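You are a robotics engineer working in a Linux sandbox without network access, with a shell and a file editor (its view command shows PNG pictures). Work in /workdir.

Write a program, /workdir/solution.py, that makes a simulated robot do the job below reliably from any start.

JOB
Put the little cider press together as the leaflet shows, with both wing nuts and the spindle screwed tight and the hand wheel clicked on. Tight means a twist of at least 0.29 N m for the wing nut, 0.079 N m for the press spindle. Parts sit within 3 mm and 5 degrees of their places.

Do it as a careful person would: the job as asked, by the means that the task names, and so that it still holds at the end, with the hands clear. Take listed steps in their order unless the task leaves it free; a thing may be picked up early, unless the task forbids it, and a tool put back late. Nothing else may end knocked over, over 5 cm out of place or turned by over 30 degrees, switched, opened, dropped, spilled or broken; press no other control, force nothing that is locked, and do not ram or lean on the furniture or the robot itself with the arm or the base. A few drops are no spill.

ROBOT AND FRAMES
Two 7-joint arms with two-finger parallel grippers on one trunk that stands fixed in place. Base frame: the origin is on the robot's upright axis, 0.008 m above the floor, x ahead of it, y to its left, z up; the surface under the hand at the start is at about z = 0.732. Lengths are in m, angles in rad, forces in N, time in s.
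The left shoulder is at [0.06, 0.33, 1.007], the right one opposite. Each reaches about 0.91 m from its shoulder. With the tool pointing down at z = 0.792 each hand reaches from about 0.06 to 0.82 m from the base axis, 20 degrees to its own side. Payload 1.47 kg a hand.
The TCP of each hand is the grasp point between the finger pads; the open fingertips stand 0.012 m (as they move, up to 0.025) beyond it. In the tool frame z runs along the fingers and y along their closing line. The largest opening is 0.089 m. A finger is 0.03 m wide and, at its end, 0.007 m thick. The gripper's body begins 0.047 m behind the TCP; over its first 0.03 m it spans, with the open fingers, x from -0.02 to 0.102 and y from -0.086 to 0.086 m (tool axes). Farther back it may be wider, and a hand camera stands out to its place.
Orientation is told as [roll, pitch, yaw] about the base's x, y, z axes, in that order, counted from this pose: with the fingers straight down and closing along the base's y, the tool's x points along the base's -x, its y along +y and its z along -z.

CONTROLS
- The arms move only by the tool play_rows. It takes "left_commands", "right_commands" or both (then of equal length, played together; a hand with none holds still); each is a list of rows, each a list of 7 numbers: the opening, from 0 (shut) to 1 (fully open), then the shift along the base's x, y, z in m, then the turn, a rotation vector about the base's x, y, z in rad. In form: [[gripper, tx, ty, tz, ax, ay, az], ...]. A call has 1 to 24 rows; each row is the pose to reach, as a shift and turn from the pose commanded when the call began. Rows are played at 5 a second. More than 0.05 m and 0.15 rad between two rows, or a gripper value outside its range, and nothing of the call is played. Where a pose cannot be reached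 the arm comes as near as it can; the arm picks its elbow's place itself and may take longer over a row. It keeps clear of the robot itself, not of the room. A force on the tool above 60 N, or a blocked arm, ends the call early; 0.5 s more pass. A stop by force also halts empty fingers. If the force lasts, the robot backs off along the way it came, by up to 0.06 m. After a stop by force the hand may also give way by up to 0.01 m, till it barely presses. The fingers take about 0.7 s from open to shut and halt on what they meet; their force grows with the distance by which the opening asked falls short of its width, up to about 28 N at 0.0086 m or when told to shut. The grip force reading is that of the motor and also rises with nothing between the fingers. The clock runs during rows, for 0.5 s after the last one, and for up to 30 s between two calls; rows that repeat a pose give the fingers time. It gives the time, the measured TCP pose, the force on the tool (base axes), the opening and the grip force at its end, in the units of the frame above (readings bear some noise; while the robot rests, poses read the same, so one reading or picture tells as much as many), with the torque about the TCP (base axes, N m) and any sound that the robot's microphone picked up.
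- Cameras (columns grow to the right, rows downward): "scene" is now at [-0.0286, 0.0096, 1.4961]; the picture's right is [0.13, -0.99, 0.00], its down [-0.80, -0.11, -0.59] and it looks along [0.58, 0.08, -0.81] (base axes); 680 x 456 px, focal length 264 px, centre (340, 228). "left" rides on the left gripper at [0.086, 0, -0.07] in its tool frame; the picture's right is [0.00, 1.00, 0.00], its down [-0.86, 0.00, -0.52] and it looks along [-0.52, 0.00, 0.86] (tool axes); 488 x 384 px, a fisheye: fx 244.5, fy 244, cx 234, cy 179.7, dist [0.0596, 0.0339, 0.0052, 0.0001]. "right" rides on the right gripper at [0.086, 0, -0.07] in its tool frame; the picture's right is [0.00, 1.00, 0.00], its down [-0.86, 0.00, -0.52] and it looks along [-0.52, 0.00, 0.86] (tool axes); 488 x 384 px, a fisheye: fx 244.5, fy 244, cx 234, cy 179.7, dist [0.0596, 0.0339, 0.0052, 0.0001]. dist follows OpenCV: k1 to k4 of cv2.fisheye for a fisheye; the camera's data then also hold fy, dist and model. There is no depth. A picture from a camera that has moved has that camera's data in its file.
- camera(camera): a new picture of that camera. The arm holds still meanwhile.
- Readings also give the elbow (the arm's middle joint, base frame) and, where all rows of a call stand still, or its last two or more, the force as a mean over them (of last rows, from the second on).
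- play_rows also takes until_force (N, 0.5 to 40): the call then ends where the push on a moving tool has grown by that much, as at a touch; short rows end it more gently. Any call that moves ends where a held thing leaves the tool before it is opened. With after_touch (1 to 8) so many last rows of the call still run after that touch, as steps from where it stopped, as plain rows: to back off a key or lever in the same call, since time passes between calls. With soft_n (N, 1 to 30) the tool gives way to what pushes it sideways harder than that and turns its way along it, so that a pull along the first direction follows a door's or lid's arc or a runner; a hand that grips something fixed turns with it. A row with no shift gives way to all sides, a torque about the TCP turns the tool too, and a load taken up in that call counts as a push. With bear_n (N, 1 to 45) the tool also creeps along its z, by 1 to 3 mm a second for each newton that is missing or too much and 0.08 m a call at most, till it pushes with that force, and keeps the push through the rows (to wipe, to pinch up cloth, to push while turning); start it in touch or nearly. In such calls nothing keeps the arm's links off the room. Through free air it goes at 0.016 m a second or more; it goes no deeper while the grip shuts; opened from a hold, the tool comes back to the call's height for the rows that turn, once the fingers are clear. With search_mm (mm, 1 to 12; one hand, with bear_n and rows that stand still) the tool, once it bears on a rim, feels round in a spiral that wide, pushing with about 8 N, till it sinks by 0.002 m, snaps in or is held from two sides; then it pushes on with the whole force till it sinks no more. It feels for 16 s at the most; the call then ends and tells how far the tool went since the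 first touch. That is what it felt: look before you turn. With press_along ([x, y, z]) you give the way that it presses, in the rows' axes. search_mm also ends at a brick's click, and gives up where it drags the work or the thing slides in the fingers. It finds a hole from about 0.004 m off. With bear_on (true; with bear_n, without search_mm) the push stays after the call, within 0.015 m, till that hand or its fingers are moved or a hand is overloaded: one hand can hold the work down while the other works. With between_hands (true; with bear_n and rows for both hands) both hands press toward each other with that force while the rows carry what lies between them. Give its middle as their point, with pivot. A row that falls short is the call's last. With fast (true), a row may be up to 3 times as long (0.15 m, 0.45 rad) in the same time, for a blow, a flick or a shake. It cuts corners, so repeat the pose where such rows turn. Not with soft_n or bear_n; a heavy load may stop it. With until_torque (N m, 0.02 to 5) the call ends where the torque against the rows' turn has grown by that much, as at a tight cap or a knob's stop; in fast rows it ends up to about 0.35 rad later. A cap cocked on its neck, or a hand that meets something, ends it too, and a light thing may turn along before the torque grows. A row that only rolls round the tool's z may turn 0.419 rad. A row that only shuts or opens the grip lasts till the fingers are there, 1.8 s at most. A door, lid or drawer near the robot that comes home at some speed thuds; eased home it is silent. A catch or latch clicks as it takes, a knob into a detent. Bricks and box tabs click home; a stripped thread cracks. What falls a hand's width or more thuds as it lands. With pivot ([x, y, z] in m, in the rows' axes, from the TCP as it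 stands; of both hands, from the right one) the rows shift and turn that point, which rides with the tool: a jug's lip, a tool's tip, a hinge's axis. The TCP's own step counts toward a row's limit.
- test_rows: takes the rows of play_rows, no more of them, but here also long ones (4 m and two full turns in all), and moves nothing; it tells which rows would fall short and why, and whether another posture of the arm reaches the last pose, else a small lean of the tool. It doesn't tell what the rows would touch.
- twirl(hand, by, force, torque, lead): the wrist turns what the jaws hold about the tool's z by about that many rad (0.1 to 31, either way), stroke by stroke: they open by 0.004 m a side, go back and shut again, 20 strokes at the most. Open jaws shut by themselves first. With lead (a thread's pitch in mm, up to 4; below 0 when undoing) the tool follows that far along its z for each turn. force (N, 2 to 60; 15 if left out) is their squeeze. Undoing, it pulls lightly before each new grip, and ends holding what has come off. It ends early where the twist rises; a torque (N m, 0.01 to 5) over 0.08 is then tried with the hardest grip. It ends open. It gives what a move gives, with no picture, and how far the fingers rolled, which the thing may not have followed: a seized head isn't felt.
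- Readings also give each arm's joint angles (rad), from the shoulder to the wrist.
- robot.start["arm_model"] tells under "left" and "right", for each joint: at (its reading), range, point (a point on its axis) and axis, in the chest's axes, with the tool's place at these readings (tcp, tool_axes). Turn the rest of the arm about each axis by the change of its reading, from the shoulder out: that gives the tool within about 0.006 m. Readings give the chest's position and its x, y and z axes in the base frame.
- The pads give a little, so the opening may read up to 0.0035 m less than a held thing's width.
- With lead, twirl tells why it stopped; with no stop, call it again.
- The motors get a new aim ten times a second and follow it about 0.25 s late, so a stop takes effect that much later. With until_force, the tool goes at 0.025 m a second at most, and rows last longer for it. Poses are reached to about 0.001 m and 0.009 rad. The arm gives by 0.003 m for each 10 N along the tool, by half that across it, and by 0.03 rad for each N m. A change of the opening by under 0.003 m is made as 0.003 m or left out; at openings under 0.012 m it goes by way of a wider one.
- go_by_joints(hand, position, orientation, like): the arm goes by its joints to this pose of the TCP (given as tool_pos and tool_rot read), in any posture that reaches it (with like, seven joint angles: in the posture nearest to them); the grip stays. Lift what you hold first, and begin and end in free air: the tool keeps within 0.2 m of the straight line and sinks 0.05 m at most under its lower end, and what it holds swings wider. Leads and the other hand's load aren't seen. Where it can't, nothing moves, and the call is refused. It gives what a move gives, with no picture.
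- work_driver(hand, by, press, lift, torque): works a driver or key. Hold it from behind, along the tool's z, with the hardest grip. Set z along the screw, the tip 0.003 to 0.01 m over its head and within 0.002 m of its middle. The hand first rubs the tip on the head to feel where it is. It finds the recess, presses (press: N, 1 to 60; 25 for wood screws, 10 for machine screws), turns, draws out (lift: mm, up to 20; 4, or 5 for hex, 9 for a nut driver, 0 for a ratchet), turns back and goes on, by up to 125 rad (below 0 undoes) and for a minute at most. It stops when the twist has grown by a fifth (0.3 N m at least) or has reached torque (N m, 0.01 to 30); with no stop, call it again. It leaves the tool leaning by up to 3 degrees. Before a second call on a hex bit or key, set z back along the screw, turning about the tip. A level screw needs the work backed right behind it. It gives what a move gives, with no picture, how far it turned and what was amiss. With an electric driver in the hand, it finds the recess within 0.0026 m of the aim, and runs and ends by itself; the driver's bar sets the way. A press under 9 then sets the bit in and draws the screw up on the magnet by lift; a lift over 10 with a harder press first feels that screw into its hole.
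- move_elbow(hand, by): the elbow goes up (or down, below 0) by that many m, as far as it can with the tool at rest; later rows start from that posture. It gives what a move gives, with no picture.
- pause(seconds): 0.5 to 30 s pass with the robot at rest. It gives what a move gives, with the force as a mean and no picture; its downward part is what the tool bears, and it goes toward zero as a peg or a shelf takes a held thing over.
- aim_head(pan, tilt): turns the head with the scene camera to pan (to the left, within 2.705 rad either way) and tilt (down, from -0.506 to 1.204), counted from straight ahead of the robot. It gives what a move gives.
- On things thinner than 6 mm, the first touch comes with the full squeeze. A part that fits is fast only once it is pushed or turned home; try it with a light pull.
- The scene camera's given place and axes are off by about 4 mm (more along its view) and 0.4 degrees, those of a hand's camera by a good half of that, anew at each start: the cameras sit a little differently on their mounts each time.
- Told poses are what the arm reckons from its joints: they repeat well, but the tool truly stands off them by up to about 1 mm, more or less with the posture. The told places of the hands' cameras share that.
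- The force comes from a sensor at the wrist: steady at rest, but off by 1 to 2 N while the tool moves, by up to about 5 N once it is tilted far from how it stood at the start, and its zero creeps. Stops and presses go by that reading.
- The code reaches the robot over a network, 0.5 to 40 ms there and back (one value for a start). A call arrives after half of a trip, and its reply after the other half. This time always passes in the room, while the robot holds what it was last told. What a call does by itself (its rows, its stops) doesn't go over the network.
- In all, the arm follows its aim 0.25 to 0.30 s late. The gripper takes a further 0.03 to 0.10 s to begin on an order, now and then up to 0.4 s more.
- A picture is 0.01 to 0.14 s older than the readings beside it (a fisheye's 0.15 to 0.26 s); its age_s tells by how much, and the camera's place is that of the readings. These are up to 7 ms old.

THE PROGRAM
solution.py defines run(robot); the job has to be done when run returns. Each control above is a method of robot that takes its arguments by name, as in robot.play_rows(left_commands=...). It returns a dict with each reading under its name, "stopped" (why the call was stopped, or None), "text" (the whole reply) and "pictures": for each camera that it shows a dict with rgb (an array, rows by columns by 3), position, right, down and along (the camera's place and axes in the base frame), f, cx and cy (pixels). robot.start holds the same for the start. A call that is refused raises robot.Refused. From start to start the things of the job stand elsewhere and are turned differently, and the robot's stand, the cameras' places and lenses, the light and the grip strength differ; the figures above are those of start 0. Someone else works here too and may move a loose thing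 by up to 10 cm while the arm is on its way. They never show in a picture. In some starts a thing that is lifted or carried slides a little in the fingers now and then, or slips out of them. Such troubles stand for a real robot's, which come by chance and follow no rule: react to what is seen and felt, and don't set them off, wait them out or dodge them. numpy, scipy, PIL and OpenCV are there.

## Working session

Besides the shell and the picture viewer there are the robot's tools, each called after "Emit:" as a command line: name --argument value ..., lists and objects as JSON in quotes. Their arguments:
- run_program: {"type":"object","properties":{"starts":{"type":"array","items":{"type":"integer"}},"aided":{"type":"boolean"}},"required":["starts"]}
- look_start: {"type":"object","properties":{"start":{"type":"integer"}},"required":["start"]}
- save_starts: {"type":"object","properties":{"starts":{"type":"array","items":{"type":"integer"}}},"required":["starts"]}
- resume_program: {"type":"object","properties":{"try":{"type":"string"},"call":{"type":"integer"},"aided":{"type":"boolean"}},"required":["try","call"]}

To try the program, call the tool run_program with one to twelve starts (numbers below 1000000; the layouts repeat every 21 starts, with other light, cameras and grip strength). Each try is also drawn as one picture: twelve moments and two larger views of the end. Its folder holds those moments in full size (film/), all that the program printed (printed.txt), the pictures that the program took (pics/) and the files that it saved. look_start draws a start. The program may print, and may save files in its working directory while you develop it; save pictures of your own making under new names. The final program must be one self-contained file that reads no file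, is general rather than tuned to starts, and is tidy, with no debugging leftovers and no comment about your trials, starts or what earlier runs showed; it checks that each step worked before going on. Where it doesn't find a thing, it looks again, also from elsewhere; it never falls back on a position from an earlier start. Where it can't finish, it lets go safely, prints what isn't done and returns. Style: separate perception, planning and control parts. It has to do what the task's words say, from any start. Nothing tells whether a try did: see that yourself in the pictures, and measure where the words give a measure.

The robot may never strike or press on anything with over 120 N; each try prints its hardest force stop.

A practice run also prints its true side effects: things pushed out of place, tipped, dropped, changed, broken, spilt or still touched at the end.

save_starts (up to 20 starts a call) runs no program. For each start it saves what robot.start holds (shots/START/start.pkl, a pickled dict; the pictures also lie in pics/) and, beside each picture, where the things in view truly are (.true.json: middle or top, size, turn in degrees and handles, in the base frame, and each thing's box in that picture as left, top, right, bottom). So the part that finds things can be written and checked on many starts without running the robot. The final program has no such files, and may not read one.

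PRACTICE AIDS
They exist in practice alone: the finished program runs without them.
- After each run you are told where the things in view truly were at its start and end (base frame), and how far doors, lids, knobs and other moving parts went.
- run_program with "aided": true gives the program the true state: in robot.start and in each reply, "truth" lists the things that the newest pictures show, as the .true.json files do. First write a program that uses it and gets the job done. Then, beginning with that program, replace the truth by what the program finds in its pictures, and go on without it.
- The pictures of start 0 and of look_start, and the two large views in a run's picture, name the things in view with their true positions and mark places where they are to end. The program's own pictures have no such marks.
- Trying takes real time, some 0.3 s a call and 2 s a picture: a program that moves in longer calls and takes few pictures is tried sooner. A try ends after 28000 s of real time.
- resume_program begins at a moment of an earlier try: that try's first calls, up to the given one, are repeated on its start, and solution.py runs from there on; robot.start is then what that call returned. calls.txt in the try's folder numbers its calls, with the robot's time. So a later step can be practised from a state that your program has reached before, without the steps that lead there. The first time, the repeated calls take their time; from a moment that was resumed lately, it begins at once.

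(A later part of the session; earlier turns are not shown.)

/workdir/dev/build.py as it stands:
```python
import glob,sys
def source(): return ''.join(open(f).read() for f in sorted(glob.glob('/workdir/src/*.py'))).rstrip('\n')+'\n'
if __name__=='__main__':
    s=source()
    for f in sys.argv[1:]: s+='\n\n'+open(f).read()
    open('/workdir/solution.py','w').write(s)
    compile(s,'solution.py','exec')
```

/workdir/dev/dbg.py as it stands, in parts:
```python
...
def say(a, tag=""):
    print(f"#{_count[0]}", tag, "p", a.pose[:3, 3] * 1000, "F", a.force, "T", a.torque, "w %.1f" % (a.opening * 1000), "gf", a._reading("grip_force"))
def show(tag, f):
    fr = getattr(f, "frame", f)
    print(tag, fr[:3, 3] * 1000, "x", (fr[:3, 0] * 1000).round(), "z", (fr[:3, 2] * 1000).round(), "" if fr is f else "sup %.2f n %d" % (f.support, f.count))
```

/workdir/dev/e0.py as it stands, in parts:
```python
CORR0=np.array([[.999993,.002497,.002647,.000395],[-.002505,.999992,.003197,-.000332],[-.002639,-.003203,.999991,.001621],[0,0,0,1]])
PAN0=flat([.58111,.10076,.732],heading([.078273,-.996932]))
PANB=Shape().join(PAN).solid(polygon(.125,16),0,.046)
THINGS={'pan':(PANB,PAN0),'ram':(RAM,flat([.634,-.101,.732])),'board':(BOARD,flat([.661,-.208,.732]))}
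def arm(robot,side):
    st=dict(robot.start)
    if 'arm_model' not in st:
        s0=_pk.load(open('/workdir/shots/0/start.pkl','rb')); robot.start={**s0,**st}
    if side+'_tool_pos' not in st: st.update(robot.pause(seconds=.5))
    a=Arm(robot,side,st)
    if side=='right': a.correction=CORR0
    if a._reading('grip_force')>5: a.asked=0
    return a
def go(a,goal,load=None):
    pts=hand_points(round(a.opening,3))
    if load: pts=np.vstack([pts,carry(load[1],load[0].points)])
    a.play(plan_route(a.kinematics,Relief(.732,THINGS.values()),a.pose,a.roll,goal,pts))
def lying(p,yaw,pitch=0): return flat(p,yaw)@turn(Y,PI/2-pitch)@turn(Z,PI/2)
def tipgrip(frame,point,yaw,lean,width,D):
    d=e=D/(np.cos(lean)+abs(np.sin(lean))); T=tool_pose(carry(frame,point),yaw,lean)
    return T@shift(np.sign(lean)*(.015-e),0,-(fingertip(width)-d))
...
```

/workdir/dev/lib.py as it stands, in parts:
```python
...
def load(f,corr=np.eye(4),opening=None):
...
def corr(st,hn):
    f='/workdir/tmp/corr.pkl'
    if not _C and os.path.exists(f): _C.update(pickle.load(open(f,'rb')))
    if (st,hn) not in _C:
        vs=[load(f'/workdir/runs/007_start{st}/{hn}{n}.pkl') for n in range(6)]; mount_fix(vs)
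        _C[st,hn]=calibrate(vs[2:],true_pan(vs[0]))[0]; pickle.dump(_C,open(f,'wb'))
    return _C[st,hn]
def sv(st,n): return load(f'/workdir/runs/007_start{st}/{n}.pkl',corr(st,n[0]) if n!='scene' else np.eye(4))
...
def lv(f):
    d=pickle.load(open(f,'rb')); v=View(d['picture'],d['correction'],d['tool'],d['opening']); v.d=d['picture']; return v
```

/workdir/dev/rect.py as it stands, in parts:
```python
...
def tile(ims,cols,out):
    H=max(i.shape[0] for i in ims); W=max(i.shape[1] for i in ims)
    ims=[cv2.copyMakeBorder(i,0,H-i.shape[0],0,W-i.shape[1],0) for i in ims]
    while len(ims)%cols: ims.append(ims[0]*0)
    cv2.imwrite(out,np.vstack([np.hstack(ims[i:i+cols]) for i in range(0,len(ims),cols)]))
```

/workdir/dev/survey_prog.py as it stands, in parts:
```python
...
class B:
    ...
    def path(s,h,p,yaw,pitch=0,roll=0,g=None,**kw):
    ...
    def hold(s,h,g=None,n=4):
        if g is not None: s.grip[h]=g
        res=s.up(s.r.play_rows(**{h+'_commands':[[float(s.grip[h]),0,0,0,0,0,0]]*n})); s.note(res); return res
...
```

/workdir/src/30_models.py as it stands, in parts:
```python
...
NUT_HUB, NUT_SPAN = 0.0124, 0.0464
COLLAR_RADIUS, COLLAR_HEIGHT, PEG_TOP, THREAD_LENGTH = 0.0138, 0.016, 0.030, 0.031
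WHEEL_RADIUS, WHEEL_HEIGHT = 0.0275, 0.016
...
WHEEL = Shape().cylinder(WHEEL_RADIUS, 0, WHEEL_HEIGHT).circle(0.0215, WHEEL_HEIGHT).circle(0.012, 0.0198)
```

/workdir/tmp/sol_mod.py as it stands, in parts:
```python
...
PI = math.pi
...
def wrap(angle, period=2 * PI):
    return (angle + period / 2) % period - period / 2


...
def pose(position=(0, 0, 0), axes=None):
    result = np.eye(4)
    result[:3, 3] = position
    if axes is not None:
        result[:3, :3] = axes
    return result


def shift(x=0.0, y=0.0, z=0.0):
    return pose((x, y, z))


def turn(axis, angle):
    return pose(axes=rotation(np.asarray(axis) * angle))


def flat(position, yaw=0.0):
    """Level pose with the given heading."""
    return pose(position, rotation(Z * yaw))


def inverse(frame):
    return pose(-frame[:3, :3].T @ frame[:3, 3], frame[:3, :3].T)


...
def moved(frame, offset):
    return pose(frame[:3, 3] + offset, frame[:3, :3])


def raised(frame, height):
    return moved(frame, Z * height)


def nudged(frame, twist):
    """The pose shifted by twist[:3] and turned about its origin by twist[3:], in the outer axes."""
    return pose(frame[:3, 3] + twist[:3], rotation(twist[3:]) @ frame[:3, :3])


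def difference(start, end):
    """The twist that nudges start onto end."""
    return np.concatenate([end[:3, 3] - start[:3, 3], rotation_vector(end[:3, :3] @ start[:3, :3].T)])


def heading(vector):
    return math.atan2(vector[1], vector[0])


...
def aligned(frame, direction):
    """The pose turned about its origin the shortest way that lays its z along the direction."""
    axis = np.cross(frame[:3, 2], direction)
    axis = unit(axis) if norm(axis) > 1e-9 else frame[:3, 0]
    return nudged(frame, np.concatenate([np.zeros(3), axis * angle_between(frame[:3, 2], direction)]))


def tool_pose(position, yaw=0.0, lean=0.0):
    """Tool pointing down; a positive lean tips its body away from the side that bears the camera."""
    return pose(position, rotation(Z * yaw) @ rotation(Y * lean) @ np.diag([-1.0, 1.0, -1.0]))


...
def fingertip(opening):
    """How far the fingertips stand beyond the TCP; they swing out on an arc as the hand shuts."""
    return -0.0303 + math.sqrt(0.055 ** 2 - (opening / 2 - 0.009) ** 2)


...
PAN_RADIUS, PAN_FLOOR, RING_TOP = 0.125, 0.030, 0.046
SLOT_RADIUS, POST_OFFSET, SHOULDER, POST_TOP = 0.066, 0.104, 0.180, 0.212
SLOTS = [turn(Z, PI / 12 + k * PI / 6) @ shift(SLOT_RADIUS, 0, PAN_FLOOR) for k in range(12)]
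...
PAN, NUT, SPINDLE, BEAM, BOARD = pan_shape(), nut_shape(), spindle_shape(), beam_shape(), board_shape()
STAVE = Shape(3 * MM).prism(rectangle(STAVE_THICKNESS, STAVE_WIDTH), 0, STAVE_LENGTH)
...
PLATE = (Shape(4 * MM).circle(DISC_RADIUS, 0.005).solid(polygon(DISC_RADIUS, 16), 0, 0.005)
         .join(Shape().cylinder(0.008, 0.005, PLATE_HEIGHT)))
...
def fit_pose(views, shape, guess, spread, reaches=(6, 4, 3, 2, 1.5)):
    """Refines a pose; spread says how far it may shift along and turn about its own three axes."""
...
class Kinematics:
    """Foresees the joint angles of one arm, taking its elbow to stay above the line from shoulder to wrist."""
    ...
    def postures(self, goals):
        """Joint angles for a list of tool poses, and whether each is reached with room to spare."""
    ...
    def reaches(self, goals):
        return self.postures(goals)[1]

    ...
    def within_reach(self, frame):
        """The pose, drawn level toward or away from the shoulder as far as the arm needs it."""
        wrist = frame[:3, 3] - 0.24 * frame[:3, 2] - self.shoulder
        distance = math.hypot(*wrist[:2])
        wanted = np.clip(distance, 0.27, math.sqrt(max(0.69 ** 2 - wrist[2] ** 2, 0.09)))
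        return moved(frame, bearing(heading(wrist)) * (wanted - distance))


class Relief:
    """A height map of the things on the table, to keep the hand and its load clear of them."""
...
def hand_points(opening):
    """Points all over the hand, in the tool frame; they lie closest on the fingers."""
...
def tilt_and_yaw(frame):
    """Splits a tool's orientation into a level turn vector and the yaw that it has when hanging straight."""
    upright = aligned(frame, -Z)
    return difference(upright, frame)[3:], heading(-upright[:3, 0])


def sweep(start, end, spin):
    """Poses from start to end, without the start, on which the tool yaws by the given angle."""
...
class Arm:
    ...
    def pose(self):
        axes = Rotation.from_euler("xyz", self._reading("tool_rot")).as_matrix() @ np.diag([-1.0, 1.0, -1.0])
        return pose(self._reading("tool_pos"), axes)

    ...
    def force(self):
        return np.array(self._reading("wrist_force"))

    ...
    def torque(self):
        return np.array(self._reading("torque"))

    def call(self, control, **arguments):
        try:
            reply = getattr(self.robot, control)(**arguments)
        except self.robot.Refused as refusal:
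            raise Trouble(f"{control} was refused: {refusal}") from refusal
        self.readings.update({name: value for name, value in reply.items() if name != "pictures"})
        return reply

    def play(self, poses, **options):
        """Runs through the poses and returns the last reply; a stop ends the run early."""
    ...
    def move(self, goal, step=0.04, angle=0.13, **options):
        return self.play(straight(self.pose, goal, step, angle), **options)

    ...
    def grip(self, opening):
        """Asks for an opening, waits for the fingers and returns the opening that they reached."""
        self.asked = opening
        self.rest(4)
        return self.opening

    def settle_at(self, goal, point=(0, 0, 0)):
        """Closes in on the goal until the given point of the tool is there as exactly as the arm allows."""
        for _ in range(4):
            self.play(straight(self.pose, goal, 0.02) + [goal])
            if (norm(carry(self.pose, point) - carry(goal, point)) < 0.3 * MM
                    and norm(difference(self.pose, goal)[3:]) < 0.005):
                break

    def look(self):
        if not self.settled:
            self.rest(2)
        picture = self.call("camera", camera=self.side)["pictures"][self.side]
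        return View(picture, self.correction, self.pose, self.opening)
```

```bash
cd /workdir && cat >> dev/e3c.py <<'EOF'
    z0=R.pose[2,3]; R.move(raised(R.pose,-.006),step=.002,until_force=10); say(R,'push'); print((R.pose[2,3]-goal[2,3])*1000)
    R.grip(.058); R.look(); g=R.pose; R.move(raised(g,.03)); v=R.look(); f=fit_pose([v],NUT,g@hold,[.002,.002,.004,.1,.1,.1]); show('exp',g@hold); show('free',f)
    R.settle_at(g); R.grip(0)
    for k in range(8):
        P=R.pose; yaw=tilt_and_yaw(P)[1]
        if k==0:
            R.grip(.058); s=1 if R.roll<0 else 0; print('roll',R.roll)
            if R.roll>-.2: R.play([tool_pose(P[:3,3],yaw+PI*t) for t in np.arange(1,9)/8]); yaw+=PI; print('roll',R.roll)
            R.grip(0)
        r=R.play([tool_pose(P[:3,3],yaw-PI*t) for t in np.arange(1,9)/8],bear_n=3,until_torque=.35); say(R,'stroke'); print('  dz',(R.pose[2,3]-goal[2,3])*1000,R.roll,r['stopped'])
        if r['stopped']: break
        R.grip(.058); P=R.pose; R.play([tool_pose(P[:3,3],yaw-PI+PI*t) for t in np.arange(1,9)/8]); R.grip(0)
    R.grip(.058); R.move(raised(R.pose,.03)); R.look()
EOF
python3 dev/build.py dev/dbg.py dev/e0.py dev/e3c.py
```

```text
(no output)
```

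Emit:
resume_program --try "runs/009_start0" --call 35 --aided true

```text
start 0: the program ran to its end; ended at 201 s after 109 calls; force stops 0; side effects: none; picture: runs/014_start0/film.png
truly, at the start (base frame, m): press pan middle [0.57, 0.1, 0.838], turned -85.0 degrees; oak stave middle [0.651, 0.557, 0.792], turned -95.0 degrees; oak stave middle [0.707, 0.552, 0.792], turned -95.0 degrees; oak stave middle [0.647, 0.515, 0.792], turned -95.0 degrees; oak stave middle [0.703, 0.51, 0.792], turned -95.0 degrees; oak stave middle [0.644, 0.473, 0.792], turned -95.0 degrees; oak stave middle [0.699, 0.468, 0.792], turned -95.0 degrees; oak stave middle [0.64, 0.432, 0.792], turned -95.0 degrees; oak stave middle [0.696, 0.426, 0.792], turned -95.0 degrees; oak stave middle [0.636, 0.39, 0.792], turned -95.0 degrees; oak stave middle [0.692, 0.385, 0.792], turned -95.0 degrees; oak stave middle [0.632, 0.348, 0.792], turned -95.0 degrees; oak stave middle [0.688, 0.343, 0.792], turned -95.0 degrees; drain plate middle [0.441, 0.566, 0.742], turned 25.0 degrees; basket hoop middle [0.328, 0.343, 0.742], turned 34.0 degrees; press ram middle [0.634, -0.101, 0.791], turned -87.0 degrees
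truly, at the end (base frame, m): press pan middle [0.57, 0.1, 0.838], turned -86.0 degrees; oak stave middle [0.651, 0.557, 0.792], turned -95.0 degrees; oak stave middle [0.707, 0.552, 0.792], turned -95.0 degrees; oak stave middle [0.647, 0.515, 0.792], turned -95.0 degrees; oak stave middle [0.703, 0.51, 0.792], turned -95.0 degrees; oak stave middle [0.644, 0.473, 0.792], turned -95.0 degrees; oak stave middle [0.699, 0.468, 0.792], turned -95.0 degrees; oak stave middle [0.64, 0.432, 0.792], turned -95.0 degrees; oak stave middle [0.696, 0.426, 0.792], turned -95.0 degrees; oak stave middle [0.636, 0.39, 0.792], turned -95.0 degrees; oak stave middle [0.692, 0.385, 0.792], turned -95.0 degrees; oak stave middle [0.632, 0.348, 0.792], turned -95.0 degrees; oak stave middle [0.688, 0.343, 0.792], turned -95.0 degrees; drain plate middle [0.441, 0.566, 0.742], turned 25.0 degrees; basket hoop middle [0.328, 0.343, 0.742], turned 34.0 degrees; press ram middle [0.634, -0.101, 0.791], turned -87.0 degrees
.  ,  2.39,  0.81,  0.78,  0.65]]), array([ True]))
#34 down p [ 449.5 -347.7  760. ] F [ 0.5  1.1 -0.6] T [-0.11  0.    0.04] w 45.3 gf 27.8
4.3828189546938345
standing [ 446.2  -329.18  731.64] x [-955.  297.   -7.] z [  -9.   -6. 1000.] sup 0.68 n 142
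standing [ 446.12 -329.42  731.9 ] x [-958.  287.    1.] z [  -5.  -17. 1000.] sup 0.66 n 293
#48 gripped p [ 446.9 -328.8  759.1] F [-0.4  0.1  0.2] T [-0.03 -0.06  0.01] w 18.0 gf 28.0
exp [ 444.92 -329.72  792.3 ] x [-958.  287.   -0.] z [  -0.   -0. 1000.] 
fit [ 444.59 -329.29  792.13] x [-959.  283.    3.] z [   2.   -3. 1000.] sup 0.64 n 112
top [580.84  99.76 732.11] x [  82. -997.    0.] z [   0.    0. 1000.] sup 0.55 n 229
exp [589.99  -2.79 994.  ] x [-882. -471.   -2.] z [  -0.   -4. 1000.] 
fit [589.41  -2.74 993.91] x [-911. -413.   -5.] z [  -6.    2. 1000.] sup 0.57 n 111
#58 above p [590.   -1.9 977.1] F [-0.2  0.6  0. ] T [-0.1  -0.03  0.  ] w 18.0 gf 27.8
#60 down p [589.6  -3.2 963.9] F [-0.2 -1.8  0.6] T [-0.14  0.    0.02] w 18.0 gf 28.7
-7.199999999999984
#61  p [589.6  -3.2 963.9] F [-0.3 -2.   0.3] T [-0.12 -0.01  0.02] w 18.0 gf 27.7
#63 push p [589.6  -3.2 963.9] F [-2.5 -4.5  7.6] T [-0.09  0.13  0.04] w 18.0 gf 28.0
-7.199999999999984
exp [589.41  -3.81 936.8 ] x [-880. -474.   -2.] z [  -1.   -3. 1000.] 
free [588.82  -3.96 936.64] x [-914. -405.   -3.] z [  -5.    4. 1000.] sup 0.59 n 143
roll 0.283
roll -2.683
#77 stroke p [589.8  -3.3 963.7] F [2.3 0.8 3.1] T [-0.08  0.08  0.03] w 18.0 gf 27.6
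  dz -7.399999999999962 0.25 None
#81 stroke p [590.   -2.9 961.2] F [1.9 0.5 3.5] T [-0.1   0.05  0.04] w 18.0 gf 28.1
  dz -9.89999999999991 0.23 None
#85 stroke p [589.8  -3.  958.9] F [3.3 1.1 2. ] T [-0.1   0.03  0.04] w 18.0 gf 28.3
  dz -12.199999999999989 0.215 None
#89 stroke p [589.9  -3.2 957.1] F [2.5 0.6 2.9] T [-0.17  0.1   0.04] w 18.0 gf 28.0
  dz -14.000000000000012 0.192 None
#93 stroke p [589.8  -3.1 955.2] F [2.5 0.7 3.2] T [-0.17  0.11  0.11] w 17.7 gf 27.7
  dz -15.899999999999913 0.173 None
#97 stroke p [589.   -3.4 955.1] F [-0.3 -1.3  3. ] T [-0.08  0.02  0.04] w 17.7 gf 28.4
  dz -16.000000000000014 0.155 None
#101 stroke p [589.6  -3.1 955.1] F [3.1 1.7 2.7] T [-0.13  0.07  0.18] w 17.7 gf 27.9
  dz -16.000000000000014 0.14 None
#105 stroke p [589.5  -3.1 955.3] F [-0.7  0.5  1.7] T [-0.06 -0.09 -0.03] w 17.7 gf 28.2
  dz -15.799999999999926 -1.059 stopped in row 6 (right hand): the torque grew by the amount asked; the commanded pose is now the measured one
```

```bash
cd /workdir && python3 - <<'EOF'
import sys; sys.path.insert(0,'/workdir/dev')
from lib import *
fs=sorted(glob.glob('runs/014_start0/v*.pkl'))[-5:]
print(fs)
tile([cv2.resize((255*(lv(f).d['rgb'][:,:,::-1]/255.)**.7).astype(np.uint8)[130:320,140:330],None,fx=1.6,fy=1.6,interpolation=cv2.INTER_CUBIC) for f in fs],5,'tmp/a.png')
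EOF
```

```text
['runs/014_start0/v0059r.pkl', 'runs/014_start0/v0062r.pkl', 'runs/014_start0/v0065r.pkl', 'runs/014_start0/v0068r.pkl', 'runs/014_start0/v0109r.pkl']
```

View /workdir/tmp/a.png

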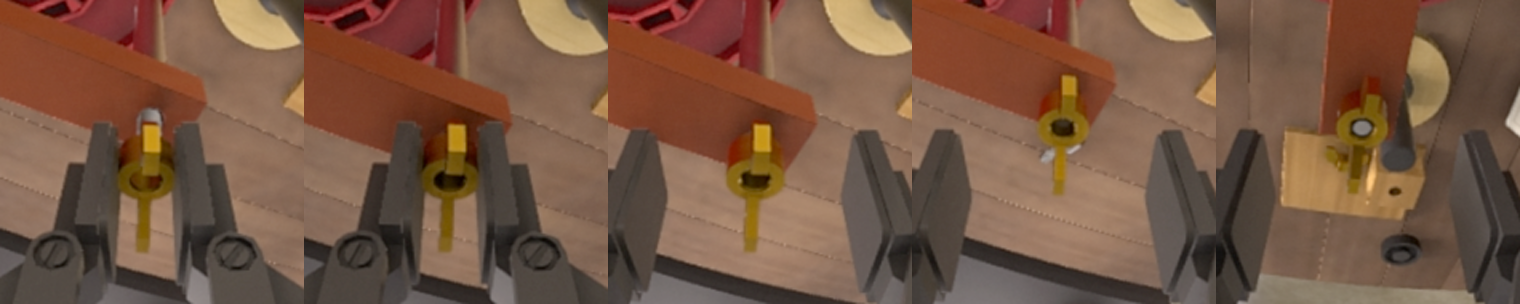

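```bash
cd /workdir && cat >> dev/e0.py <<'EOF'
def best_place(R,hold,targets,w):
    goals=np.array([t@inverse(hold) for t in targets]); a,ok=R.kinematics.postures(goals); a2,ok2=R.kinematics.postures([raised(g,.05) for g in goals])
    room=Relief(.732,THINGS.values()).room(goals,hand_points(w)); sc=np.where(ok&ok2&(room>=0),np.minimum(room,.012)*100+np.minimum(a[:,5],1)+np.minimum(a[:,3],1.5)-.3*abs(a[:,4])-np.maximum(abs(a[:,6])-2,0),-9)
    i=sc.argmax(); print('options',(sc>-9).sum(),a[i],room[i]); return goals[i]
def pick(R,g,w,thing,shape):
    R.grip(w); go(R,raised(g,.04)); R.move(raised(g,.01)); R.settle_at(g); R.grip(0); say(R,'gripped'); hold=inverse(R.pose)@thing
    R.move(raised(g,.07)); return hold
def curve(R,n,step):
    P=R.pose; yaw=tilt_and_yaw(P)[1]; out=[]
    for k in range(n):
        r=R.play([nudged(R.pose,np.r_[0,0,0,0,0,-step])]*2); out.append((round(float(wrap(yaw-tilt_and_yaw(R.pose)[1])),2),round(float(R.torque[2]),2),round(R.opening*1000,1)))
    print(out)
EOF
cat > dev/e4.py <<'EOF'
def run(robot):
    R=arm(robot,'right'); THINGS['beam']=(BEAM,PAN0@shift(0,0,SHOULDER))
    s=lying([.431,-.0935,.7458],-.22)
    go(R,tool_pose([.431,-.0935,.82],-.22+PI)); v=R.look(); f=fit_pose([v],SPINDLE,s,[.004,.001,.004,.1,.2,0],(10,8,6,4,3,2,1.5)); show('spindle',f); s=f.frame
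    g=tipgrip(s,(0,0,.008),heading(s[:3,2])+PI,0.,.0276,.012); hold=pick(R,g,.045,s,SPINDLE)
    goal=best_place(R,hold,[PAN0@shift(0,0,.197+.031)@turn(Z,a) for a in np.arange(24)*PI/12],.045)
    go(R,raised(goal,.02),(SPINDLE,hold)); v=R.look()
    f=fit_pose([v],SPINDLE,v.tool@hold,[.001,.001,.001,.03,.03,0]); show('exp',v.tool@hold); show('fit',f)
    R.settle_at(raised(goal,.005)); R.move(raised(goal,-.03),step=.002,until_force=4); say(R,'down'); print((R.pose[2,3]-goal[2,3])*1000); s=R.pose@hold
    R.grip(.045); R.move(raised(R.pose,.05)); R.look()
    go(R,tool_pose(s[:3,3]+[0,0,.08],-2.0)); v=R.look(); f=fit_pose([v],SPINDLE,aligned(s,Z),[.001,.001,.006,.05,.05,0]); show('spindle',f)
    g=tool_pose(f.frame[:3,3]+[0,0,.003+fingertip(.0276)],-2.0); R.settle_at(g); R.grip(0); say(R,'regrip')
    for k in range(3):
        r=R.call('twirl',hand='right',by=25,force=20,torque=.12,lead=4); say(R,'twirl')
    R.grip(.045); R.move(raised(R.pose,.04)); v=R.look();  f=fit_pose([v],SPINDLE,PAN0@shift(0,0,.197),[.001,.001,.006,.05,.05,0]); show('spindle',f)
EOF
python3 dev/build.py dev/dbg.py dev/e0.py dev/e4.py
```

```text
(no output)
```

Emit:
resume_program --try "runs/009_start0" --call 35 --aided true

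```text
start 0: the program crashed; ended at 76 s after 22 calls; force stops 0; side effects: none; picture: runs/015_start0/film.png
truly, at the start (base frame, m): press pan middle [0.57, 0.1, 0.838], turned -85.0 degrees; oak stave middle [0.651, 0.557, 0.792], turned -95.0 degrees; oak stave middle [0.707, 0.552, 0.792], turned -95.0 degrees; oak stave middle [0.647, 0.515, 0.792], turned -95.0 degrees; oak stave middle [0.703, 0.51, 0.792], turned -95.0 degrees; oak stave middle [0.644, 0.473, 0.792], turned -95.0 degrees; oak stave middle [0.699, 0.468, 0.792], turned -95.0 degrees; oak stave middle [0.64, 0.432, 0.792], turned -95.0 degrees; oak stave middle [0.696, 0.426, 0.792], turned -95.0 degrees; oak stave middle [0.636, 0.39, 0.792], turned -95.0 degrees; oak stave middle [0.692, 0.385, 0.792], turned -95.0 degrees; oak stave middle [0.632, 0.348, 0.792], turned -95.0 degrees; oak stave middle [0.688, 0.343, 0.792], turned -95.0 degrees; drain plate middle [0.441, 0.566, 0.742], turned 25.0 degrees; basket hoop middle [0.328, 0.343, 0.742], turned 34.0 degrees; press ram middle [0.634, -0.101, 0.791], turned -87.0 degrees
truly, at the end (base frame, m): press pan middle [0.57, 0.1, 0.838], turned -85.0 degrees; oak stave middle [0.651, 0.557, 0.792], turned -95.0 degrees; oak stave middle [0.707, 0.552, 0.792], turned -95.0 degrees; oak stave middle [0.647, 0.515, 0.792], turned -95.0 degrees; oak stave middle [0.703, 0.51, 0.792], turned -95.0 degrees; oak stave middle [0.644, 0.473, 0.792], turned -95.0 degrees; oak stave middle [0.699, 0.468, 0.792], turned -95.0 degrees; oak stave middle [0.64, 0.432, 0.792], turned -95.0 degrees; oak stave middle [0.696, 0.426, 0.792], turned -95.0 degrees; oak stave middle [0.636, 0.39, 0.792], turned -95.0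 degrees; oak stave middle [0.692, 0.385, 0.792], turned -95.0 degrees; oak stave middle [0.632, 0.348, 0.792], turned -95.0 degrees; oak stave middle [0.688, 0.343, 0.792], turned -95.0 degrees; drain plate middle [0.441, 0.566, 0.742], turned 25.0 degrees; basket hoop middle [0.328, 0.343, 0.742], turned 34.0 degrees; press ram middle [0.634, -0.101, 0.791], turned -87.0 degrees
spindle [430.21 -92.72 746.11] x [267. 964.  -1.] z [ 962. -266.  -58.] sup 0.45 n 167
#11 gripped p [437.6 -95.4 758.1] F [ 0.3  0.2 -0.1] T [-0.05  0.04  0.01] w 28.8 gf 27.7
options 3 [ 1.08  0.8   0.    1.49 -1.64  1.57  2.3 ] 0.018000000000000002
exp [581.23 101.32 979.78] x [430. 903.  -3.] z [   8.   -1. 1000.] 
fit [580.13 101.13 979.94] x [430. 903.   1.] z [ -26.   11. 1000.] sup 0.58 n 122
#18 down p [570.1 105.3 946.4] F [-1.3  1.3 -0.2] T [ 0.36 -0.12 -0.03] w 28.8 gf 27.8
-20.7303495367267
Traceback (most recent call last):
  File "solution.py", line 844, in run
    go(R,tool_pose(s[:3,3]+[0,0,.08],-2.0)); v=R.look(); f=fit_pose([v],SPINDLE,aligned(s,Z),[.001,.001,.006,.05,.05,0]); show('spindle',f)
    ~~^^^^^^^^^^^^^^^^^^^^^^^^^^^^^^^^^^^^^
  File "solution.py", line 814, in go
    a.play(plan_route(a.kinematics,Relief(.732,THINGS.values()),a.pose,a.roll,goal,pts))
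           ~~~~~~~~~~^^^^^^^^^^^^^^^^^^^^^^^^^^^^^^^^^^^^^^^^^^^^^^^^^^^^^^^^^^^^^^^^^^
  File "solution.py", line 683, in plan_route
    raise Trouble("no free way leads there")
<run_path>.Trouble: no free way leads there
```

```bash
cd /workdir && python3 - <<'EOF'
import sys; sys.path.insert(0,'/workdir/dev')
from lib import *
fs=sorted(glob.glob('runs/015_start0/v*.pkl'))
print(fs)
ims=[cv2.resize((255*(lv(f).d['rgb'][:,:,::-1]/255.)**.7).astype(np.uint8)[100:330,120:350],None,fx=1.8,fy=1.8,interpolation=cv2.INTER_CUBIC) for f in fs]
ims.append(cv2.resize(cv2.imread(sorted(glob.glob('runs/015_start0/film/*'))[-1]),None,fx=.6,fy=.6))
tile(ims,4,'tmp/a.png')
EOF
```

```text
['runs/015_start0/v0003r.pkl', 'runs/015_start0/v0015r.pkl', 'runs/015_start0/v0022r.pkl']
```

View /workdir/tmp/a.png

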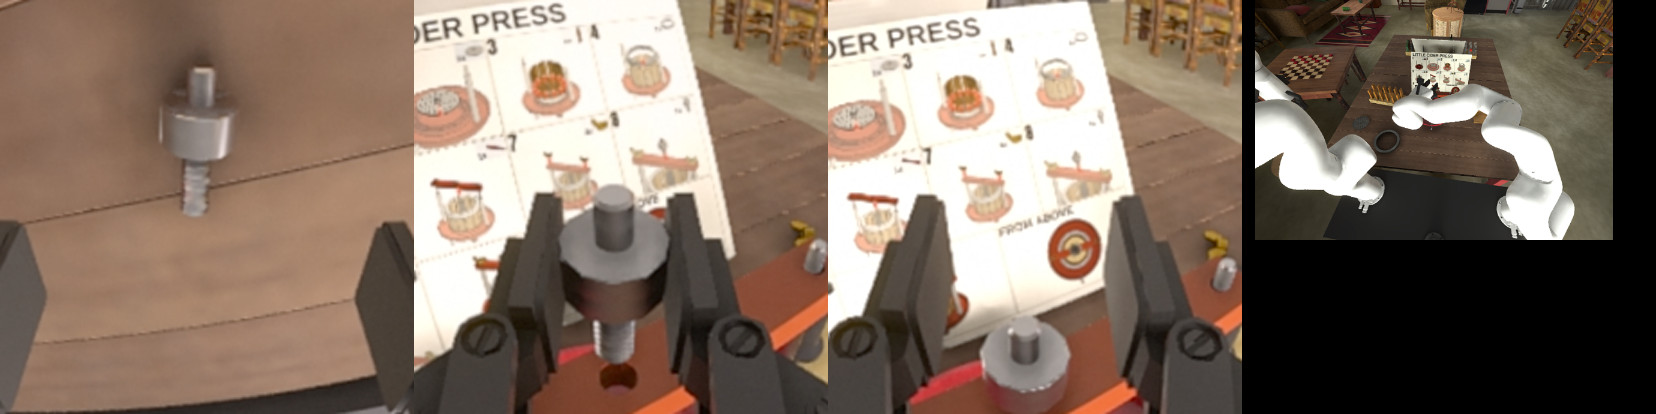

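```bash
cd /workdir && sed -i 's/COLLAR_RADIUS, COLLAR_HEIGHT, PEG_TOP, THREAD_LENGTH = 0.0138/COLLAR_RADIUS, COLLAR_HEIGHT, PEG_TOP, THREAD_LENGTH = 0.0143/' src/30_models.py && python3 - <<'EOF'
s=open('/workdir/dev/e4.py').read()
s=s.replace("go(R,tool_pose(s[:3,3]+[0,0,.08],-2.0))","go(R,tool_pose(s[:3,3]+[0,0,.06],-2.0))")
s+='''    sp=f.frame; g=tool_pose(sp[:3,3]+[0,0,.003+fingertip(.0276)],-2.0); R.settle_at(g); R.grip(0); curve(R,6,.04); R.grip(.045); R.move(raised(R.pose,.04))
    w=flat([.712,-.365,.732]); R.grip(.075); go(R,tool_pose([.70,-.365,.80],PI)); v=R.look(); f=fit_pose([v],WHEEL,w,[.004,.004,.0005,0,0,0]); show('wheel',f); w=f.frame
    g=tool_pose(w[:3,3]+[0,0,.003+fingertip(.055)],PI); hold=pick(R,g,.075,w,WHEEL)
    goal=flat(sp[:3,3]+[0,0,PEG_TOP],.6)@inverse(hold); go(R,raised(goal,.02),(WHEEL,hold)); R.look(); R.settle_at(raised(goal,.004))
    for F in (3,8,15,25,38):
        r=R.move(raised(goal,-.03),step=.002,until_force=F); say(R,'down %d'%F); print((R.pose[2,3]-goal[2,3])*1000); R.move(raised(R.pose,max(R.force[2],0)*.0003))
    R.grip(.075); R.move(raised(R.pose,.03)); v=R.look(); f=fit_pose([v],WHEEL,sp@shift(0,0,.016),[.001,.001,.006,.03,.03,0]); show('wheel',f)
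'''
open('/workdir/dev/e4.py','w').write(s)
EOF
python3 dev/build.py dev/dbg.py dev/e0.py dev/e4.py
```

```text
(no output)
```

Emit:
resume_program --try "runs/009_start0" --call 35 --aided true

```text
start 0: the program crashed; ended at 78 s after 24 calls; force stops 0; side effects: none; picture: runs/016_start0/film.png
truly, at the start (base frame, m): press pan middle [0.57, 0.1, 0.838], turned -85.0 degrees; oak stave middle [0.651, 0.557, 0.792], turned -95.0 degrees; oak stave middle [0.707, 0.552, 0.792], turned -95.0 degrees; oak stave middle [0.647, 0.515, 0.792], turned -95.0 degrees; oak stave middle [0.703, 0.51, 0.792], turned -95.0 degrees; oak stave middle [0.644, 0.473, 0.792], turned -95.0 degrees; oak stave middle [0.699, 0.468, 0.792], turned -95.0 degrees; oak stave middle [0.64, 0.432, 0.792], turned -95.0 degrees; oak stave middle [0.696, 0.426, 0.792], turned -95.0 degrees; oak stave middle [0.636, 0.39, 0.792], turned -95.0 degrees; oak stave middle [0.692, 0.385, 0.792], turned -95.0 degrees; oak stave middle [0.632, 0.348, 0.792], turned -95.0 degrees; oak stave middle [0.688, 0.343, 0.792], turned -95.0 degrees; drain plate middle [0.441, 0.566, 0.742], turned 25.0 degrees; basket hoop middle [0.328, 0.343, 0.742], turned 34.0 degrees; press ram middle [0.634, -0.101, 0.791], turned -87.0 degrees
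truly, at the end (base frame, m): press pan middle [0.57, 0.1, 0.838], turned -85.0 degrees; oak stave middle [0.651, 0.557, 0.792], turned -95.0 degrees; oak stave middle [0.707, 0.552, 0.792], turned -95.0 degrees; oak stave middle [0.647, 0.515, 0.792], turned -95.0 degrees; oak stave middle [0.703, 0.51, 0.792], turned -95.0 degrees; oak stave middle [0.644, 0.473, 0.792], turned -95.0 degrees; oak stave middle [0.699, 0.468, 0.792], turned -95.0 degrees; oak stave middle [0.64, 0.432, 0.792], turned -95.0 degrees; oak stave middle [0.696, 0.426, 0.792], turned -95.0 degrees; oak stave middle [0.636, 0.39, 0.792], turned -95.0 degrees; oak stave middle [0.692, 0.385, 0.792], turned -95.0 degrees; oak stave middle [0.632, 0.348, 0.792], turned -95.0 degrees; oak stave middle [0.688, 0.343, 0.792], turned -95.0 degrees; drain plate middle [0.441, 0.566, 0.742], turned 25.0 degrees; basket hoop middle [0.328, 0.343, 0.742], turned 34.0 degrees; press ram middle [0.634, -0.101, 0.791], turned -87.0 degrees
spindle [430.37 -92.42 746.21] x [266. 964.  -2.] z [ 961. -265.  -72.] sup 0.49 n 170
#11 gripped p [438.3 -94.4 757.9] F [-1.  0.  0.] T [-0.04 -0.08  0.  ] w 28.8 gf 28.4
options 3 [ 1.09  0.82  0.    1.48 -1.66  1.59  2.31] 0.018000000000000002
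exp [581.28 100.83 979.64] x [426. 905.   1.] z [   3.   -3. 1000.] 
fit [581.25 100.65 979.27] x [426. 904.  11.] z [ -19.   -3. 1000.] sup 0.59 n 119
#20 down p [569.5 106.3 947.1] F [-1.7  1.3 -4.7] T [ 0.15 -0.12  0.01] w 28.5 gf 27.9
-20.208707049638953
Traceback (most recent call last):
  File "solution.py", line 844, in run
    go(R,tool_pose(s[:3,3]+[0,0,.06],-2.0)); v=R.look(); f=fit_pose([v],SPINDLE,aligned(s,Z),[.001,.001,.006,.05,.05,0]); show('spindle',f)
    ~~^^^^^^^^^^^^^^^^^^^^^^^^^^^^^^^^^^^^^
  File "solution.py", line 814, in go
    a.play(plan_route(a.kinematics,Relief(.732,THINGS.values()),a.pose,a.roll,goal,pts))
           ~~~~~~~~~~^^^^^^^^^^^^^^^^^^^^^^^^^^^^^^^^^^^^^^^^^^^^^^^^^^^^^^^^^^^^^^^^^^
  File "solution.py", line 683, in plan_route
    raise Trouble("no free way leads there")
<run_path>.Trouble: no free way leads there
```

```bash
cd /workdir && cat > tmp/t1.py <<'EOF'
import sys; sys.path.insert(0,'/workdir/dev')
from lib import *
s=pickle.load(open('shots/0/start.pkl','rb'))
k=Kinematics(s,'right')
v=lv(sorted(glob.glob('runs/016_start0/v*.pkl'))[-1]); A=v.tool; B=tool_pose([.581,.101,1.0],-2.0)
print(tilt_and_yaw(A),k.postures([A,B]))
spin=wrap(tilt_and_yaw(B)[1] - tilt_and_yaw(A)[1])
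for ang in (spin, spin-np.sign(spin)*2*PI):
    p=[k.within_reach(f) for f in sweep(A,B,ang)]; a,ok=k.postures(p); print(np.c_[a,ok,np.array(p)[:,:3,3]][::3])
EOF
python3 tmp/t1.py
```

```text
(array([-0.71, -1.49, -0.  ]), 2.6918428334726356) (array([[ 1.08,  0.76,  0.  ,  1.49, -1.66,  1.59,  2.26],
       [ 0.69,  0.91,  0.  ,  0.58, -0.  ,  1.64, -0.45]]), array([ True, False]))
[[ 1.08  0.73  0.    1.49 -1.59  1.53  2.14  1.    0.57  0.11  1.  ]
 [ 1.04  0.64  0.    1.48 -1.38  1.36  1.75  1.    0.57  0.11  1.  ]
 [ 0.99  0.58  0.    1.44 -1.13  1.24  1.32  1.    0.57  0.1   1.  ]
 [ 0.92  0.56  0.    1.36 -0.84  1.18  0.86  1.    0.58  0.1   1.  ]
 [ 0.85  0.59  0.    1.23 -0.54  1.22  0.38  1.    0.58  0.1   1.  ]
 [ 0.78  0.68  0.    1.02 -0.25  1.35 -0.07  1.    0.58  0.1   1.  ]
 [ 0.69  0.68  0.    0.98 -0.    1.48 -0.45  1.    0.56  0.08  1.  ]]
[[ 1.08  0.74  0.    1.49 -1.63  1.56  2.36  1.    0.57  0.11  1.  ]
 [ 1.07  0.7   0.    1.49 -1.53  1.47  2.66  1.    0.57  0.11  1.  ]
 [ 1.05  0.65  0.    1.49 -1.43  1.39  2.94  0.    0.57  0.11  1.  ]
 [ 1.03  0.62  0.    1.47 -1.32  1.32 -3.06  0.    0.57  0.11  1.  ]
 [ 1.    0.59  0.    1.45 -1.2   1.26 -2.8   1.    0.57  0.1   1.  ]
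 [ 0.97  0.57  0.    1.43 -1.07  1.22 -2.54  1.    0.57  0.1   1.  ]
 [ 0.94  0.56  0.    1.39 -0.94  1.19 -2.29  1.    0.58  0.1   1.  ]
 [ 0.91  0.57  0.    1.34 -0.79  1.18 -2.04  1.    0.58  0.1   1.  ]
 [ 0.88  0.58  0.    1.29 -0.65  1.19 -1.8   1.    0.58  0.1   1.  ]
 [ 0.84  0.6   0.    1.21 -0.51  1.22 -1.55  1.    0.58  0.1   1.  ]
 [ 0.81  0.64  0.    1.12 -0.37  1.28 -1.3   1.    0.58  0.1   1.  ]
 [ 0.77  0.69  0.    1.01 -0.24  1.36 -1.03  1.    0.58  0.1   1.  ]
 [ 0.73  0.68  0.    1.   -0.12  1.41 -0.75  1.    0.57  0.09  1.  ]
 [ 0.69  0.68  0.    0.98 -0.    1.48 -0.45  1.    0.56  0.08  1.  ]]
```

```bash
cd /workdir
python3 - <<'EOF'
import sys; sys.path.insert(0,'/workdir/dev')
from lib import *
open('dev/e0.py','a').write('CORRL=np.array(%s)\n'%corr(0,'l').round(6).tolist())
s=open('dev/e0.py').read().replace("if side=='right': a.correction=CORR0","a.correction=CORR0 if side=='right' else CORRL")
open('dev/e0.py','w').write(s)
EOF
cat > dev/e5.py <<'EOF'
def pan_look(L,pan,extra=()):
    vs=[]
    for yaw in (PI-.5,PI-2.):
        go(L,tool_pose(pan[:3,3]+[0,0,.27],yaw,.2)); vs.append(L.look())
    f=fit_pose(vs,PAN,pan,[.006,.006,.0005,0,0,.06],(12,9,6,4,3,2,1.5)); show('pan',f); THINGS['pan']=(PANB,f.frame); return f.frame
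def down(L,goal,F,tag,over=.004):
    L.move(raised(goal,-over),step=.002,until_force=F); print(tag,'dz %.1f'%((L.pose[2,3]-goal[2,3])*1000),'dxy',(L.pose[:2,3]-goal[:2,3])*1000,'F',L.force)
def run(robot):
    R=arm(robot,'right'); L=arm(robot,'left'); L.readings=R.readings
    tr=robot.start['truth']; st=[flat([*t['centre'][:2],.742],np.radians(-95)) for t in tr if t['name']=='oak stave']
    for i,s in enumerate(st): THINGS[i]=(STAVE,s)
    go(R,tool_pose([.3,-.55,1.05],PI-.7))
    L.grip(0); g=tool_pose(PAN0[:3,3]+[-.02,0,.06],PI); go(L,raised(g,.2)); L.move(g); L.move(moved(g,[-.105,0,0]),step=.01); say(L,'drag'); L.move(moved(L.pose,[.012,0,0])); L.move(raised(L.pose,.2))
    pan=pan_look(L,moved(PAN0,[-.085,0,0]))
    p=flat([.441,.566,.732]); L.grip(.035); g=tool_pose(p[:3,3]+[0,0,.008+fingertip(.016)],PI+.5); hold=pick(L,g,.035,p,PLATE)
    goal=pan@shift(0,0,PAN_FLOOR); goal=flat(goal[:3,3],-1.)@inverse(hold); go(L,raised(goal,.05),(PLATE,hold)); L.settle_at(raised(goal,.02)); down(L,goal,4,'plate'); L.grip(.03); L.move(raised(L.pose,.05)); L.look()
    for n,k in enumerate([0,11,5,6,1,10,4,7,2,9,3,8]):
        slot=pan@SLOTS[k]; best=None; pts=hand_points(.018)
        for i in [i for i in THINGS if isinstance(i,int)]:
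            s=THINGS[i][1]; rel=Relief(.732,[v for kk,v in THINGS.items() if kk!=i]); c=[]
            for lean in (0,.15,.3,-.15):
                for off in (0,-.007,.007,-.013,.013):
                    g=tool_pose(s[:3,3]+[0,0,.08],heading(s[:3,0])-PI/2,lean)@shift(off,0,-fingertip(.01)); hold=inverse(g)@s
                    for fl in (0,PI): c.append((g,slot@turn(Z,fl)@inverse(hold),abs(lean)*.01+abs(off)*.2))
            G=np.array([x[0] for x in c]); P=np.array([x[1] for x in c]); K=L.kinematics
            ok=K.reaches(G)&K.reaches([raised(g,.04) for g in G])&K.reaches(P)
            sc=np.where(ok,np.minimum(np.minimum(rel.room(G,pts),rel.room(P,pts)),.0075)-[x[2] for x in c]+.02*s[0,3],-9); j=sc.argmax()
            if best is None or sc[j]>best[0]: best=(sc[j],i,*c[j])
        _,i,g,goal,cost=best; s=THINGS.pop(i)[1]; L.grip(.024); THINGS['t']=(STAVE,s); go(L,raised(g,.04)); del THINGS['t']; v=L.look()
        f=fit_pose([v],STAVE,s,[.002,.002,.0005,0,0,.02],(4,3,2,1.5)); g=f.frame@inverse(s)@g; s=f.frame
        L.settle_at(g); L.grip(0); hold=inverse(L.pose)@s; w=L.opening; L.move(raised(g,.04))
        tgt=goal@hold; tgt=slot@turn(Z,0 if tgt[:3,0]@slot[:3,0]>0 else PI); goal=tgt@inverse(hold)
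        go(L,raised(goal,.03),(STAVE,hold)); v=L.look(); f2=fit_pose([v],STAVE,v.tool@hold,[.0005,.001,.001,.02,.005,.01],(4,3,2,1.5))
        print(k,'sc %.1f'%((best[0]-.02*s[0,3])*1000),'w',w,'sup %.2f %.2f'%(f.support,f2.support),difference(v.tool@hold,f2.frame)*1000,end=' ')
        L.settle_at(raised(goal,.021),hold[:3,3]); down(L,goal,5,'')
        if L.pose[2,3]-goal[2,3]>.002: down(L,goal,15,'   again')
        L.grip(.018); L.move(raised(L.pose,.04)); THINGS['s%d'%k]=(STAVE,slot)
    pan=pan_look(L,pan)
EOF
python3 dev/build.py dev/dbg.py dev/e0.py dev/e5.py
```

```text
(no output)
```

Emit:
run_program --starts '[0]' --aided true

```text
start 0: the program crashed; ended at 135 s after 84 calls; force stops 0; side effects: press stave is still touched; picture: runs/017_start0/film.png
truly, at the start (base frame, m): press pan middle [0.57, 0.1, 0.838], turned -85.0 degrees; oak stave middle [0.651, 0.557, 0.792], turned -95.0 degrees; oak stave middle [0.707, 0.552, 0.792], turned -95.0 degrees; oak stave middle [0.647, 0.515, 0.792], turned -95.0 degrees; oak stave middle [0.703, 0.51, 0.792], turned -95.0 degrees; oak stave middle [0.644, 0.473, 0.792], turned -95.0 degrees; oak stave middle [0.699, 0.468, 0.792], turned -95.0 degrees; oak stave middle [0.64, 0.432, 0.792], turned -95.0 degrees; oak stave middle [0.696, 0.426, 0.792], turned -95.0 degrees; oak stave middle [0.636, 0.39, 0.792], turned -95.0 degrees; oak stave middle [0.692, 0.385, 0.792], turned -95.0 degrees; oak stave middle [0.632, 0.348, 0.792], turned -95.0 degrees; oak stave middle [0.688, 0.343, 0.792], turned -95.0 degrees; drain plate middle [0.441, 0.566, 0.742], turned 25.0 degrees; basket hoop middle [0.328, 0.343, 0.742], turned 34.0 degrees; press ram middle [0.634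, -0.101, 0.791], turned -87.0 degrees
truly, at the end (base frame, m): press pan middle [0.494, 0.104, 0.838], turned -85.0 degrees; oak stave middle [0.65, 0.557, 0.792], turned -95.0 degrees; oak stave middle [0.529, 0.043, 0.812], turned 110.0 degrees; oak stave middle [0.647, 0.515, 0.792], turned -95.0 degrees; oak stave middle [0.494, 0.04, 0.812], turned -100.0 degrees; oak stave middle [0.643, 0.473, 0.792], turned -95.0 degrees; oak stave middle [0.7, 0.469, 0.834], turned -95.0 degrees; oak stave middle [0.639, 0.431, 0.792], turned -95.0 degrees; oak stave middle [0.695, 0.427, 0.792], turned -95.0 degrees; oak stave middle [0.636, 0.39, 0.792], turned -95.0 degrees; oak stave middle [0.692, 0.385, 0.792], turned -95.0 degrees; oak stave middle [0.632, 0.348, 0.792], turned -95.0 degrees; oak stave middle [0.688, 0.343, 0.792], turned -95.0 degrees; drain plate middle [0.506, 0.106, 0.772], turned -33.0 degrees; basket hoop middle [0.328, 0.343, 0.742], turned 34.0 degrees; press ram middle [0.634, -0.101, 0.791], turned -87.0 degrees
#7 drag p [465.8 103.  795.9] F [15.3  1.5  0.8] T [ 0.06 -0.37 -0.01] w 0.0 gf 22.9
pan [506.38 105.85 731.38] x [  82. -997.    0.] z [   0.    0. 1000.] sup 0.76 n 1275
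#25 gripped p [441.  566.  764.5] F [-0.4 -0.1 -0.5] T [-0.04  0.   -0.01] w 15.9 gf 28.0
plate dz 0.6 dxy [0.42 0.45] F [-0.5  0.  -0.1]
0 sc 4.6 w 0.0099 sup 0.54 0.75 [-0.27 -0.33  0.25  4.07 -3.54  1.09]  dz 0.6 dxy [-0.48 -0.28] F [-0.9 -0.4 -0.4]
11 sc 4.6 w 0.0099 sup 0.47 0.50 [-0.15 -0.06 -0.05  2.34 -0.11 -0.29]  dz 0.9 dxy [ 0.48 -0.18] F [-0.2 -0.5  0.9]
Traceback (most recent call last):
  File "solution.py", line 867, in run
    go(L,raised(goal,.03),(STAVE,hold)); v=L.look(); f2=fit_pose([v],STAVE,v.tool@hold,[.0005,.001,.001,.02,.005,.01],(4,3,2,1.5))
    ~~^^^^^^^^^^^^^^^^^^^^^^^^^^^^^^^^^
  File "solution.py", line 814, in go
    a.play(plan_route(a.kinematics,Relief(.732,THINGS.values()),a.pose,a.roll,goal,pts))
           ~~~~~~~~~~^^^^^^^^^^^^^^^^^^^^^^^^^^^^^^^^^^^^^^^^^^^^^^^^^^^^^^^^^^^^^^^^^^
  File "solution.py", line 683, in plan_route
    raise Trouble("no free way leads there")
<run_path>.Trouble: no free way leads there
```

```bash
cd /workdir
python3 - <<'EOF'
import sys; sys.path.insert(0,'/workdir/dev')
from lib import *
ims=[]
for st,n in [(1,'l1'),(1,'l2'),(4,'l1'),(7,'l1'),(1,'r2'),(4,'r2'),(7,'r2'),(9,'r1'),(3,'scene')]:
    v=sv(st,n); im=(255*(v.d['rgb'][:,:,::-1]/255.)**.8).astype(np.uint8)
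    ims.append(im[:384,96:584] if n=='scene' else im)
tile(ims,3,'tmp/a.png')
EOF
```

```text
(no output)
```

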